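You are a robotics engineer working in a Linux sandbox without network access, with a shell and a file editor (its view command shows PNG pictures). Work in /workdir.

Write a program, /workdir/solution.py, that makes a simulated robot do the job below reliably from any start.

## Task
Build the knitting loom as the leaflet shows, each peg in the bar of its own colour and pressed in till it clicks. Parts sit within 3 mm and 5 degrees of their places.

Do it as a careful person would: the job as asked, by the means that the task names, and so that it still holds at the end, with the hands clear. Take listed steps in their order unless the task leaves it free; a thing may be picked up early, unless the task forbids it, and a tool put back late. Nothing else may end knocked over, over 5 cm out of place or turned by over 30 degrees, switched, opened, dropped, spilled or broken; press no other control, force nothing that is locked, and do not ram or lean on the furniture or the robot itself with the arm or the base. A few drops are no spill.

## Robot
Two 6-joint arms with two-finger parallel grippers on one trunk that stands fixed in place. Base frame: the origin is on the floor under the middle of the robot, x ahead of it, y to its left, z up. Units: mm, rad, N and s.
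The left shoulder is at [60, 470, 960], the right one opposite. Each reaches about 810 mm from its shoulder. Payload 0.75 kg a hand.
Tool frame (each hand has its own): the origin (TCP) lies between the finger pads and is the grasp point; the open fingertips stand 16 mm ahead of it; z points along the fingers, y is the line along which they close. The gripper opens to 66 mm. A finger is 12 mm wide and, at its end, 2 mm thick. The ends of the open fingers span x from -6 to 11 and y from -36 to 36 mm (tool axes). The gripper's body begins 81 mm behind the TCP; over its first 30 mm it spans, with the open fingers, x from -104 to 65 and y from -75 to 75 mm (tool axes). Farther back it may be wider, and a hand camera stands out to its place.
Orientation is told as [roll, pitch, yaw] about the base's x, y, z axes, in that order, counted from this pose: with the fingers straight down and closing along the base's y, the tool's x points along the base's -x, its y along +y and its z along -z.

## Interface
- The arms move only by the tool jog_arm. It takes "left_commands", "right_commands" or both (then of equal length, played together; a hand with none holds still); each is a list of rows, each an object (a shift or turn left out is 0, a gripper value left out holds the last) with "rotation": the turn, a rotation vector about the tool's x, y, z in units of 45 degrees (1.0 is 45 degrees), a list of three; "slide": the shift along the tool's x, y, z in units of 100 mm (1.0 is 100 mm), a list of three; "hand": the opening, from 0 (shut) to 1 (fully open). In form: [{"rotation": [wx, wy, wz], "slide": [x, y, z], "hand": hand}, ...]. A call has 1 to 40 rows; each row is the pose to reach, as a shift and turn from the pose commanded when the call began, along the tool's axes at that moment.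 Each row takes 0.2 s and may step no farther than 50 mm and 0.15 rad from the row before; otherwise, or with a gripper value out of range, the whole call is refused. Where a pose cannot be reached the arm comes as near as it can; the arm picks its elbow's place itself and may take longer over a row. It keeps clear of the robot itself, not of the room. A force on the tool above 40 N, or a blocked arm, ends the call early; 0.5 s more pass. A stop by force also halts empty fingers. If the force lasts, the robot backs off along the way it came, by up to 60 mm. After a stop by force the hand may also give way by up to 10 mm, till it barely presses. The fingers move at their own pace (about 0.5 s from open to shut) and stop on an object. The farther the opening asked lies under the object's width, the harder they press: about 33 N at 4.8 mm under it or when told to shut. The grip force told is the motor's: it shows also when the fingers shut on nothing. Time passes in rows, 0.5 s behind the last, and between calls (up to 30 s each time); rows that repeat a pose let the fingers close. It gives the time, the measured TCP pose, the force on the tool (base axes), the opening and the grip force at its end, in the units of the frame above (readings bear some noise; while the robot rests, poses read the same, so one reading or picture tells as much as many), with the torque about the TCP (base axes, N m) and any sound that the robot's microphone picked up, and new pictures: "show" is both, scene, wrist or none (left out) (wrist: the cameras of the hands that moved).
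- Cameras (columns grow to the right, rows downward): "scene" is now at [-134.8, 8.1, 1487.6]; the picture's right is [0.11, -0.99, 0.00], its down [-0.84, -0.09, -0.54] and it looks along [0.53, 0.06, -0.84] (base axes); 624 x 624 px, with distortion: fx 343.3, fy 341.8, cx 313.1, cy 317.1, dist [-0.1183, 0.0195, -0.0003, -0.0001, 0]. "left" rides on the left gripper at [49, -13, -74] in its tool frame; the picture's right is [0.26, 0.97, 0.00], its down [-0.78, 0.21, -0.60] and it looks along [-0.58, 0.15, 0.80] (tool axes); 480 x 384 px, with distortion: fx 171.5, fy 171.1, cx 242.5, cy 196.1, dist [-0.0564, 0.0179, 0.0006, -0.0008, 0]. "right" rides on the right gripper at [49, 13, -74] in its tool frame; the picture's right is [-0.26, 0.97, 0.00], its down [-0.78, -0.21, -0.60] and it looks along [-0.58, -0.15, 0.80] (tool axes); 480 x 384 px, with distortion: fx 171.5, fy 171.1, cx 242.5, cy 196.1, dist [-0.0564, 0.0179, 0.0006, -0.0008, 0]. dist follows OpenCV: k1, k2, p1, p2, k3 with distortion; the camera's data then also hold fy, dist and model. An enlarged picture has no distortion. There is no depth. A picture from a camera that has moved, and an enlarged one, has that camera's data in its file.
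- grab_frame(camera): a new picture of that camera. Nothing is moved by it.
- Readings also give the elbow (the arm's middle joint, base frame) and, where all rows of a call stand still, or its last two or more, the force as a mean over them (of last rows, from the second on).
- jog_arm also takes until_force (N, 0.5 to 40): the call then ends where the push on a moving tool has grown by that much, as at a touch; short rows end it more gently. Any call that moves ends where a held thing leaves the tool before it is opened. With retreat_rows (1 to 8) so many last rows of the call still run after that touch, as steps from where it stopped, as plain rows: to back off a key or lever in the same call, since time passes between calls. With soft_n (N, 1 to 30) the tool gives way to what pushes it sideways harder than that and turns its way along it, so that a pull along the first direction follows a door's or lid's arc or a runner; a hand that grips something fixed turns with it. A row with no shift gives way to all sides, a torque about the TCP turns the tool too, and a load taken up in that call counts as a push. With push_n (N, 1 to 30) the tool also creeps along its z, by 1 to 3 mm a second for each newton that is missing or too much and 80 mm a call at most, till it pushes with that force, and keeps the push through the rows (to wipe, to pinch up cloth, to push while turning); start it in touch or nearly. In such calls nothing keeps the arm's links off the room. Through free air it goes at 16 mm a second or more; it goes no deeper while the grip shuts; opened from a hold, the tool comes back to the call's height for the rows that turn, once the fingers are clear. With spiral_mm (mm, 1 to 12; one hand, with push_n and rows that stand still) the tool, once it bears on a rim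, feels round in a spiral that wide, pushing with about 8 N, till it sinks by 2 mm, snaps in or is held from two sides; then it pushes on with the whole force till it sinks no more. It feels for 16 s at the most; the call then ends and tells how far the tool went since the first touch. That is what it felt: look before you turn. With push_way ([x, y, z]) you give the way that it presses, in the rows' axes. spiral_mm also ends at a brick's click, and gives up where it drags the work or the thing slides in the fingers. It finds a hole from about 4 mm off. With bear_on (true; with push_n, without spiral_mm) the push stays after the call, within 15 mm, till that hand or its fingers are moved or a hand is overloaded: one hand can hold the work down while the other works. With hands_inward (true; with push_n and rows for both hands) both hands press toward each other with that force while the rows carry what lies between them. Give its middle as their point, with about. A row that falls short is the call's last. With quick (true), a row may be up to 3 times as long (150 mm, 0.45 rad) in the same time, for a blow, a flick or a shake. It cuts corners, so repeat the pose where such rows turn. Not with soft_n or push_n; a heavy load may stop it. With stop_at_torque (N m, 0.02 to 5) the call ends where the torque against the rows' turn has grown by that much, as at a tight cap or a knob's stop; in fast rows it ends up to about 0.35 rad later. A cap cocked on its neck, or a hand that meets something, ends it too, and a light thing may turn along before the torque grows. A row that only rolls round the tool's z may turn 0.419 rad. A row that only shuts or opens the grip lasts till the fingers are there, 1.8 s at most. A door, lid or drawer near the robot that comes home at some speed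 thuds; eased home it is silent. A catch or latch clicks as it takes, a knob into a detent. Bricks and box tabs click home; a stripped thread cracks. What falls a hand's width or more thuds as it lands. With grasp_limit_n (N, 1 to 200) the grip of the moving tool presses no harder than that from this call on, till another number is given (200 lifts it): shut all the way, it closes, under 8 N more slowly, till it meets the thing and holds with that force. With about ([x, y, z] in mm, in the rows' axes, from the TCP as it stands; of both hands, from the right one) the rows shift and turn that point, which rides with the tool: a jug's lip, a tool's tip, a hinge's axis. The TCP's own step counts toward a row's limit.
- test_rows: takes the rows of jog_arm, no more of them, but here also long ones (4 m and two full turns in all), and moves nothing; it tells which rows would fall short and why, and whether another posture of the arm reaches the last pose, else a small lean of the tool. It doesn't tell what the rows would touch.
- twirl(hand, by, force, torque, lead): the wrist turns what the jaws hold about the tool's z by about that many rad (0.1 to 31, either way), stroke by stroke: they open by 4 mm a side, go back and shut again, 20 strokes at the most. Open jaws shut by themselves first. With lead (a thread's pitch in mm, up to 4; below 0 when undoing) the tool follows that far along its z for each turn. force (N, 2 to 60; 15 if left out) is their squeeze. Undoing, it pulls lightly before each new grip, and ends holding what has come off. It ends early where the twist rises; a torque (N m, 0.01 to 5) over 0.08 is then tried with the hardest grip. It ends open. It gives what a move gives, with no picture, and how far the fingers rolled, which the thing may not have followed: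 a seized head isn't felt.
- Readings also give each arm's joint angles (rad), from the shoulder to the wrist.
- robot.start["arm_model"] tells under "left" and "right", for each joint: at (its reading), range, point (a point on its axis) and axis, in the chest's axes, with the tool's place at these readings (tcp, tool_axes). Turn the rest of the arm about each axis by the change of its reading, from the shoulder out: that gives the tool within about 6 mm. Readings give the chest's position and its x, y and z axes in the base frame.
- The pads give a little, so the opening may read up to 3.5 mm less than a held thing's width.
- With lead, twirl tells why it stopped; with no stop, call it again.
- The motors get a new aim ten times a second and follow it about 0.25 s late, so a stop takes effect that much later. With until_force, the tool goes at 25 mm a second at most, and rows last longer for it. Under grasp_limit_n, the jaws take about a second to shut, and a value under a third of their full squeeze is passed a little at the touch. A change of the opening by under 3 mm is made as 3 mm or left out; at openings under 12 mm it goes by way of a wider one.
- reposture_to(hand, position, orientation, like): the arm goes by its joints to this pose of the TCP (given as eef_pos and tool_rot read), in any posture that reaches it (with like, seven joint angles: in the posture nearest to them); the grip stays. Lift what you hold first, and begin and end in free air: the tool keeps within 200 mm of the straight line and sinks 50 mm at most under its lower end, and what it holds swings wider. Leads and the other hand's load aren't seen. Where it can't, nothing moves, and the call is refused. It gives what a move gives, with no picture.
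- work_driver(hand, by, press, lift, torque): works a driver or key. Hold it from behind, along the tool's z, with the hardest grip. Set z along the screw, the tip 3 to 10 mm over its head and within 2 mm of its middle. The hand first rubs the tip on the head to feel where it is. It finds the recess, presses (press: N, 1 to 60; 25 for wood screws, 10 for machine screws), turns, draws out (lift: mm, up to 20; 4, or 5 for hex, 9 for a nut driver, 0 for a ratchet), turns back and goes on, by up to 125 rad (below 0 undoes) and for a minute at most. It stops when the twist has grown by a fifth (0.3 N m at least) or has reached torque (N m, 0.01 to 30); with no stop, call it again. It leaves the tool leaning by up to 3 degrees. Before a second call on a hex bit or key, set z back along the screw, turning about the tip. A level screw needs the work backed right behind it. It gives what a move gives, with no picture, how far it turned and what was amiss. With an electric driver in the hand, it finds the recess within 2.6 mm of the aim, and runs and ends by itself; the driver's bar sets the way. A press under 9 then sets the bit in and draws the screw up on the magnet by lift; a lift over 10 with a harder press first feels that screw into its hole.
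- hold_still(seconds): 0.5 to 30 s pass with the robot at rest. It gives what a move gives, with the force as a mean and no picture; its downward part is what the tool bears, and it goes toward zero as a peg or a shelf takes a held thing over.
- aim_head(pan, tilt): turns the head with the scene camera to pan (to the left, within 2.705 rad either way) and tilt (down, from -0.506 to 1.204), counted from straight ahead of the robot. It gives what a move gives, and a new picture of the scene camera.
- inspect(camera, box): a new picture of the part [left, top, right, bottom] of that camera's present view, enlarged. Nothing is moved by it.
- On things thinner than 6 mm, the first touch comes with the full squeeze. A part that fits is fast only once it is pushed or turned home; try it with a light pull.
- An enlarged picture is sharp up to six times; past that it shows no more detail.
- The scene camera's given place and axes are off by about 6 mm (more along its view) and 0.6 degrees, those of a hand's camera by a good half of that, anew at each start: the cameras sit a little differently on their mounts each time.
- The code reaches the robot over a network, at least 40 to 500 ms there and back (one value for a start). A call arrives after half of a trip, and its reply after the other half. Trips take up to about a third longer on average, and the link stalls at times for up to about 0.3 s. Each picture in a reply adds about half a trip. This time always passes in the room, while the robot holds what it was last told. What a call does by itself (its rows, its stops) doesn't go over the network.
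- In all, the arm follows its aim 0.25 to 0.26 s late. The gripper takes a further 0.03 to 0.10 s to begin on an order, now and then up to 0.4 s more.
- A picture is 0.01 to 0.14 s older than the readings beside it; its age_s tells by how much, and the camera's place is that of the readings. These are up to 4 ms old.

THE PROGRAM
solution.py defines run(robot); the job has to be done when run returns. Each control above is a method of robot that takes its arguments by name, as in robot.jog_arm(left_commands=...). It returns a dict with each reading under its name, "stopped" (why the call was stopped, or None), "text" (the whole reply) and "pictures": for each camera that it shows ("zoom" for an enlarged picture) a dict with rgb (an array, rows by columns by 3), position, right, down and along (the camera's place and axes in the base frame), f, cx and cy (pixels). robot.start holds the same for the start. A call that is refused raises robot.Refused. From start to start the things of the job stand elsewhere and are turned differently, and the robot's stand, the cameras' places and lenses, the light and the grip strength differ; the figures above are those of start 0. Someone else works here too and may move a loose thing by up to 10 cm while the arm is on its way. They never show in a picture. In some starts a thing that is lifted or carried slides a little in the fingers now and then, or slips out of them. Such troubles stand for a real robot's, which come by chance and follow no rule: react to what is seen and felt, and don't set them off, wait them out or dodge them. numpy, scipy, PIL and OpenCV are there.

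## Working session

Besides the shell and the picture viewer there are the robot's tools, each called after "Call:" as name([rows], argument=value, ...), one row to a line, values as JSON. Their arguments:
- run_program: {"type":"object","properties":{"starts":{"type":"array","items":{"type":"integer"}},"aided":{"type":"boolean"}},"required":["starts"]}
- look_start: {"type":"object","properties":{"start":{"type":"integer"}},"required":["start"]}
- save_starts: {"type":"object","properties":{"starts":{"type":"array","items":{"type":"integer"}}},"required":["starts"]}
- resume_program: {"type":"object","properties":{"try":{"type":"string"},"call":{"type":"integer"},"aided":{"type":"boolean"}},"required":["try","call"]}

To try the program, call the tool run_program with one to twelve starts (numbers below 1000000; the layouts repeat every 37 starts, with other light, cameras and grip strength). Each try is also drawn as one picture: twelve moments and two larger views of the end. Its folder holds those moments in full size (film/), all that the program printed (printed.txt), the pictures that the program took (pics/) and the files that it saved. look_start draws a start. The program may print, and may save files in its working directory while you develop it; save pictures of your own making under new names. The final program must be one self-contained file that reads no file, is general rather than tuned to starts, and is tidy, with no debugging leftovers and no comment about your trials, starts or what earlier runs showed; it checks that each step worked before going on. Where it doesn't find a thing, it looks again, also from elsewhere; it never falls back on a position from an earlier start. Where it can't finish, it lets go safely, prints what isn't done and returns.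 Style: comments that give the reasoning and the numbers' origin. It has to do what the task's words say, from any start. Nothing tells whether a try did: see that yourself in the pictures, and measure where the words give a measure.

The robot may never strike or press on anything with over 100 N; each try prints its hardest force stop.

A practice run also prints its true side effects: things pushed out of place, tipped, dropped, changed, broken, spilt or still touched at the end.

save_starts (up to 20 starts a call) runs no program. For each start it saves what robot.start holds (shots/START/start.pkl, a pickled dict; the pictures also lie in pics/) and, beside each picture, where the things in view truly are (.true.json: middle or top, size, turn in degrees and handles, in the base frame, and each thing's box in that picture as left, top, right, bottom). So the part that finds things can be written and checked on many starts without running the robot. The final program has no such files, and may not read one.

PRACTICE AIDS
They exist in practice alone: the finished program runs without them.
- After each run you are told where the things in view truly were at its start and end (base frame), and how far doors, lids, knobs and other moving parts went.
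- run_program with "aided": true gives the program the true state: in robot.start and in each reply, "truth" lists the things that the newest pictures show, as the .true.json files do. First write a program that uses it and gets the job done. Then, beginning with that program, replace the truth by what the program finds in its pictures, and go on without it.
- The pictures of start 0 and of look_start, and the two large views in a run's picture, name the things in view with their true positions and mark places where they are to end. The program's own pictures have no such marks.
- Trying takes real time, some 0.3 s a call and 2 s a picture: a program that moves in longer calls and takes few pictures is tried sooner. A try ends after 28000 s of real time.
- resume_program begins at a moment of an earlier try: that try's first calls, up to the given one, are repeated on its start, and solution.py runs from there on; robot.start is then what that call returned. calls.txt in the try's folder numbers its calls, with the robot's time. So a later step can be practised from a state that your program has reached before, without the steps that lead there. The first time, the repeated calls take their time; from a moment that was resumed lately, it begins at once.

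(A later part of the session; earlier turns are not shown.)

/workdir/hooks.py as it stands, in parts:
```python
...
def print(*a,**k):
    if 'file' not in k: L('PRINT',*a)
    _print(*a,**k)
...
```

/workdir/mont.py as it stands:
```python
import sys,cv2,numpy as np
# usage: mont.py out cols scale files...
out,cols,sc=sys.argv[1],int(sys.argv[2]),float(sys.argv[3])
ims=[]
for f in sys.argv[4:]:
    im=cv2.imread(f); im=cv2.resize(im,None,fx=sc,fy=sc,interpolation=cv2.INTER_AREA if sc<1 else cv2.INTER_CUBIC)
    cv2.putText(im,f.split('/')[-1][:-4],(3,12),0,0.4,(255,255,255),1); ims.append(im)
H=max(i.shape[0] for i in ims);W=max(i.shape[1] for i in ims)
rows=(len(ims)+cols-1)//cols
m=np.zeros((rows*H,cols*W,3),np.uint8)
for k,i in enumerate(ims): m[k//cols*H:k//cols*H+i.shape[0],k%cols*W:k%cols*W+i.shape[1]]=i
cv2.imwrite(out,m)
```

```bash
cd /workdir; cat > /tmp/meas.py <<'EOF'
import numpy as np
D='''20 381 103 -27 340 22 -27 320 83 63 400 42 63 368 110 341 123 327 29 300 43 421 82 394 96 380 2 354 16 327 96 314 70 407 56 394 29
21 368 122 -11 352 33 -11 316 86 79 404 69 79 383 119 324 130 308 42 367 31 412 113 353 125 396 25 337 36 313 72 318 101 407 84 401 54
22 357 98 -7 347 9 -7 307 59 84 397 48 84 342 100 313 104 332 11 302 14 402 92 372 96 392 3 362 7 306 44 309 74 399 63 395 33
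23 379 126 -10 365 37 -10 327 89 81 416 73 81 364 128 334 133 350 39 409 29 423 118 393 123 379 34 320 44 330 103 325 74 418 88 414 59
24 387 119 -27 348 39 -27 328 99 -116 408 59 64 347 140 374 126 388 18 308 59 428 99 401 113 334 46 361 32 334 113 321 86 414 72 401 45
25 375 122 -17 349 35 -17 319 91 73 405 65 73 332 135 361 126 392 22 306 48 418 108 389 117 335 40 363 31 323 106 315 77 409 80 401 51
26 400 111 -17 373 25 -18 343 82 73 429 55 73 357 125 385 116 416 12 330 39 443 98 414 107 359 30 387 21 348 96 339 68 434 69 425 41
27 368 119 -18 341 33 -18 312 90 72 397 62 72 326 133 354 123 384 19 298 47 411 105 383 114 327 38 355 28 317 104 307 76 402 76 393 47
28 360 114 -9 348 25 -9 309 76 82 399 62 82 316 121 346 116 303 32 392 18 405 107 375 112 363 22 333 27 307 61 312 91 401 77 396 48
29 387 121 -16 363 34 -16 332 89 75 418 65 75 344 133 373 125 407 22 320 46 430 109 402 117 349 38 378 30 336 104 328 75 422 80 415 51
30 384 132 -9 370 43 -9 333 94 81 422 80 81 340 139 369 134 415 35 326 50 428 124 399 129 356 45 385 40 335 109 331 80 424 94 419 65
31 385 145 -19 356 60 -19 328 117 71 413 88 71 342 160 399 140 398 46 313 75 428 131 371 150 370 55 342 65 333 131 323 103 418 102 408 74
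32 361 115 -10 347 26 -10 310 78 81 398 63 81 376 112 317 122 362 23 303 34 406 107 346 117 391 18 332 28 308 63 312 93 401 77 396 48
33 366 116 -9 354 26 -9 315 78 82 404 64 82 351 118 321 122 339 29 398 20 410 109 381 113 369 24 309 33 317 93 313 63 406 79 402 49
34 366 144 -8 355 55 -8 316 105 83 405 93 -97 322 150 381 142 400 49 370 53 411 138 352 146 311 61 340 57 314 91 318 120 407 108 403 78
35 368 119 -8 357 30 -8 318 81 82 407 68 82 354 121 383 117 342 32 401 24 413 113 324 126 371 28 312 36 320 96 316 66 409 83 405 54
36 346 134 -1 344 44 -2 300 90 89 390 87 89 301 135 331 134 299 45 389 42 391 132 361 133 359 43 329 44 301 105 300 75 390 102 389 72'''
H=(-45,-15,15,45)
G={'t':[(x,0) for x in H],'p':[(x,-90) for x in H],'y':[(-45,-30),(-45,-60)],'u':[(45,-30),(45,-60)]}
for l in D.split('\n'):
    v=np.array(l.split(),float); B=v[1:13].reshape(4,3); P=v[13:].reshape(12,2); a=np.radians(B[0,2])
    R=np.array([[np.cos(a),-np.sin(a)],[np.sin(a),np.cos(a)]]); b=(B[:,:2]-B[0,:2])@R; p=(P-B[0,:2])@R
    eb=np.linalg.norm(b-[(0,0),(0,-90),(-45,-45),(45,-45)],axis=1).max(); ea=abs((B[:,2]-B[0,2]-[0,0,90,90]+90)%180-90).max()
    d=[np.linalg.norm(np.array(G[c])-q,axis=1) for c,q in zip('ttppttppyyuu',p)]
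    print(int(v[0]),'bars %.1f mm %.0f deg; pegs %.1f mm;'%(eb,ea,max(x.min() for x in d)),len({(c,x.argmin()) for c,x in zip('ttppttppyyuu',d)}),'holes')
EOF
python /tmp/meas.py; F=""; for d in runs/058_start* runs/059_start*; do f=$(ls $d/pics/*zoom.png | sort -V | tail -1); cp $f /tmp/s${d##*start}.png; F="$F /tmp/s${d##*start}.png"; done; python mont.py m.png 6 0.4 $F; cmp solution.py runs/059_start36/solution.py && echo same
```

```text
20 bars 0.8 mm 0 deg; pegs 0.8 mm; 12 holes
21 bars 1.3 mm 0 deg; pegs 1.5 mm; 12 holes
22 bars 1.0 mm 1 deg; pegs 1.3 mm; 12 holes
23 bars 1.7 mm 1 deg; pegs 1.7 mm; 12 holes
24 bars 1.9 mm 1 deg; pegs 2.0 mm; 12 holes
25 bars 1.1 mm 0 deg; pegs 1.1 mm; 12 holes
26 bars 1.2 mm 1 deg; pegs 1.3 mm; 12 holes
27 bars 0.9 mm 0 deg; pegs 1.3 mm; 12 holes
28 bars 2.1 mm 1 deg; pegs 2.4 mm; 12 holes
29 bars 1.3 mm 1 deg; pegs 1.6 mm; 12 holes
30 bars 0.8 mm 0 deg; pegs 1.4 mm; 12 holes
31 bars 0.3 mm 0 deg; pegs 0.8 mm; 12 holes
32 bars 1.7 mm 1 deg; pegs 2.0 mm; 12 holes
33 bars 2.4 mm 1 deg; pegs 2.4 mm; 12 holes
34 bars 1.5 mm 1 deg; pegs 2.1 mm; 12 holes
35 bars 1.5 mm 0 deg; pegs 1.4 mm; 12 holes
36 bars 1.2 mm 1 deg; pegs 1.5 mm; 12 holes
same
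```

View /workdir/m.png

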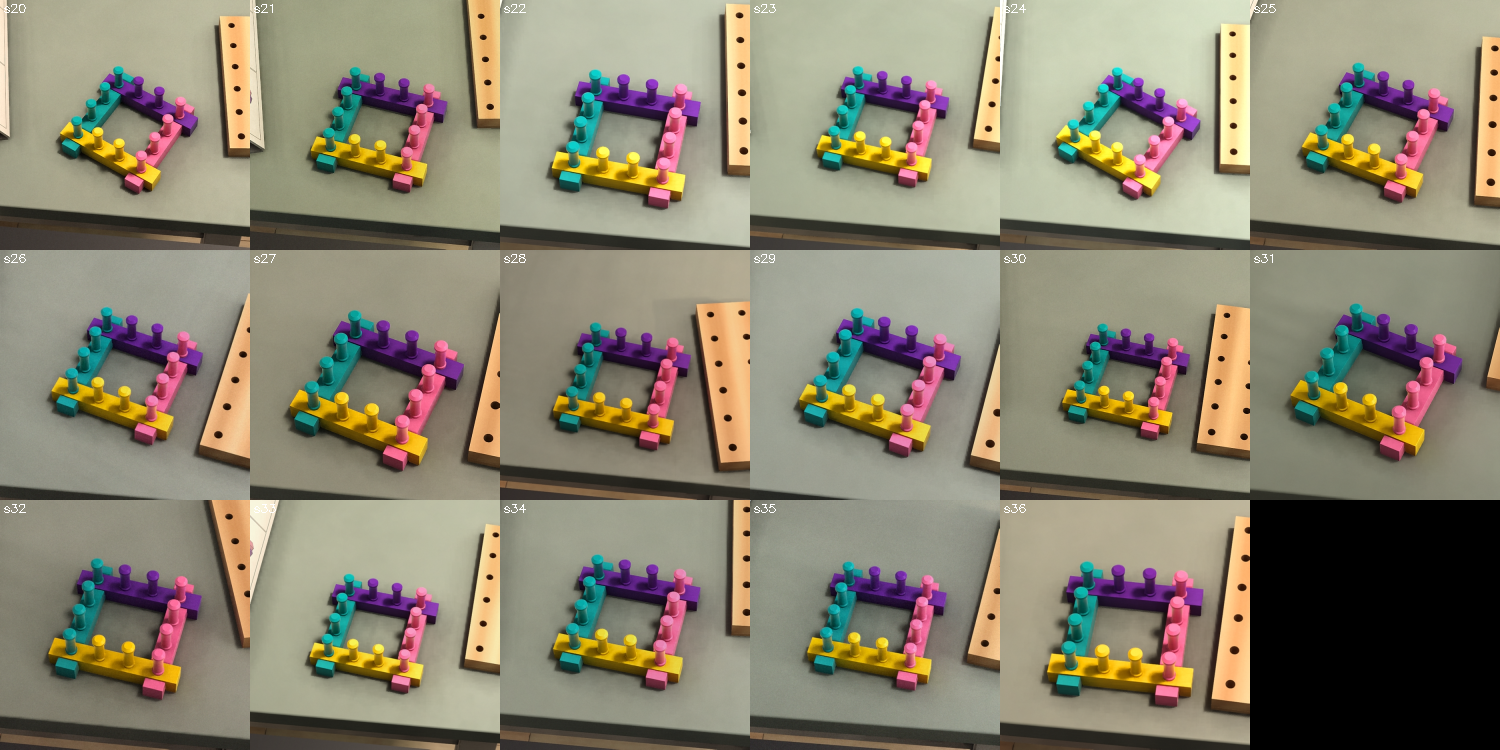

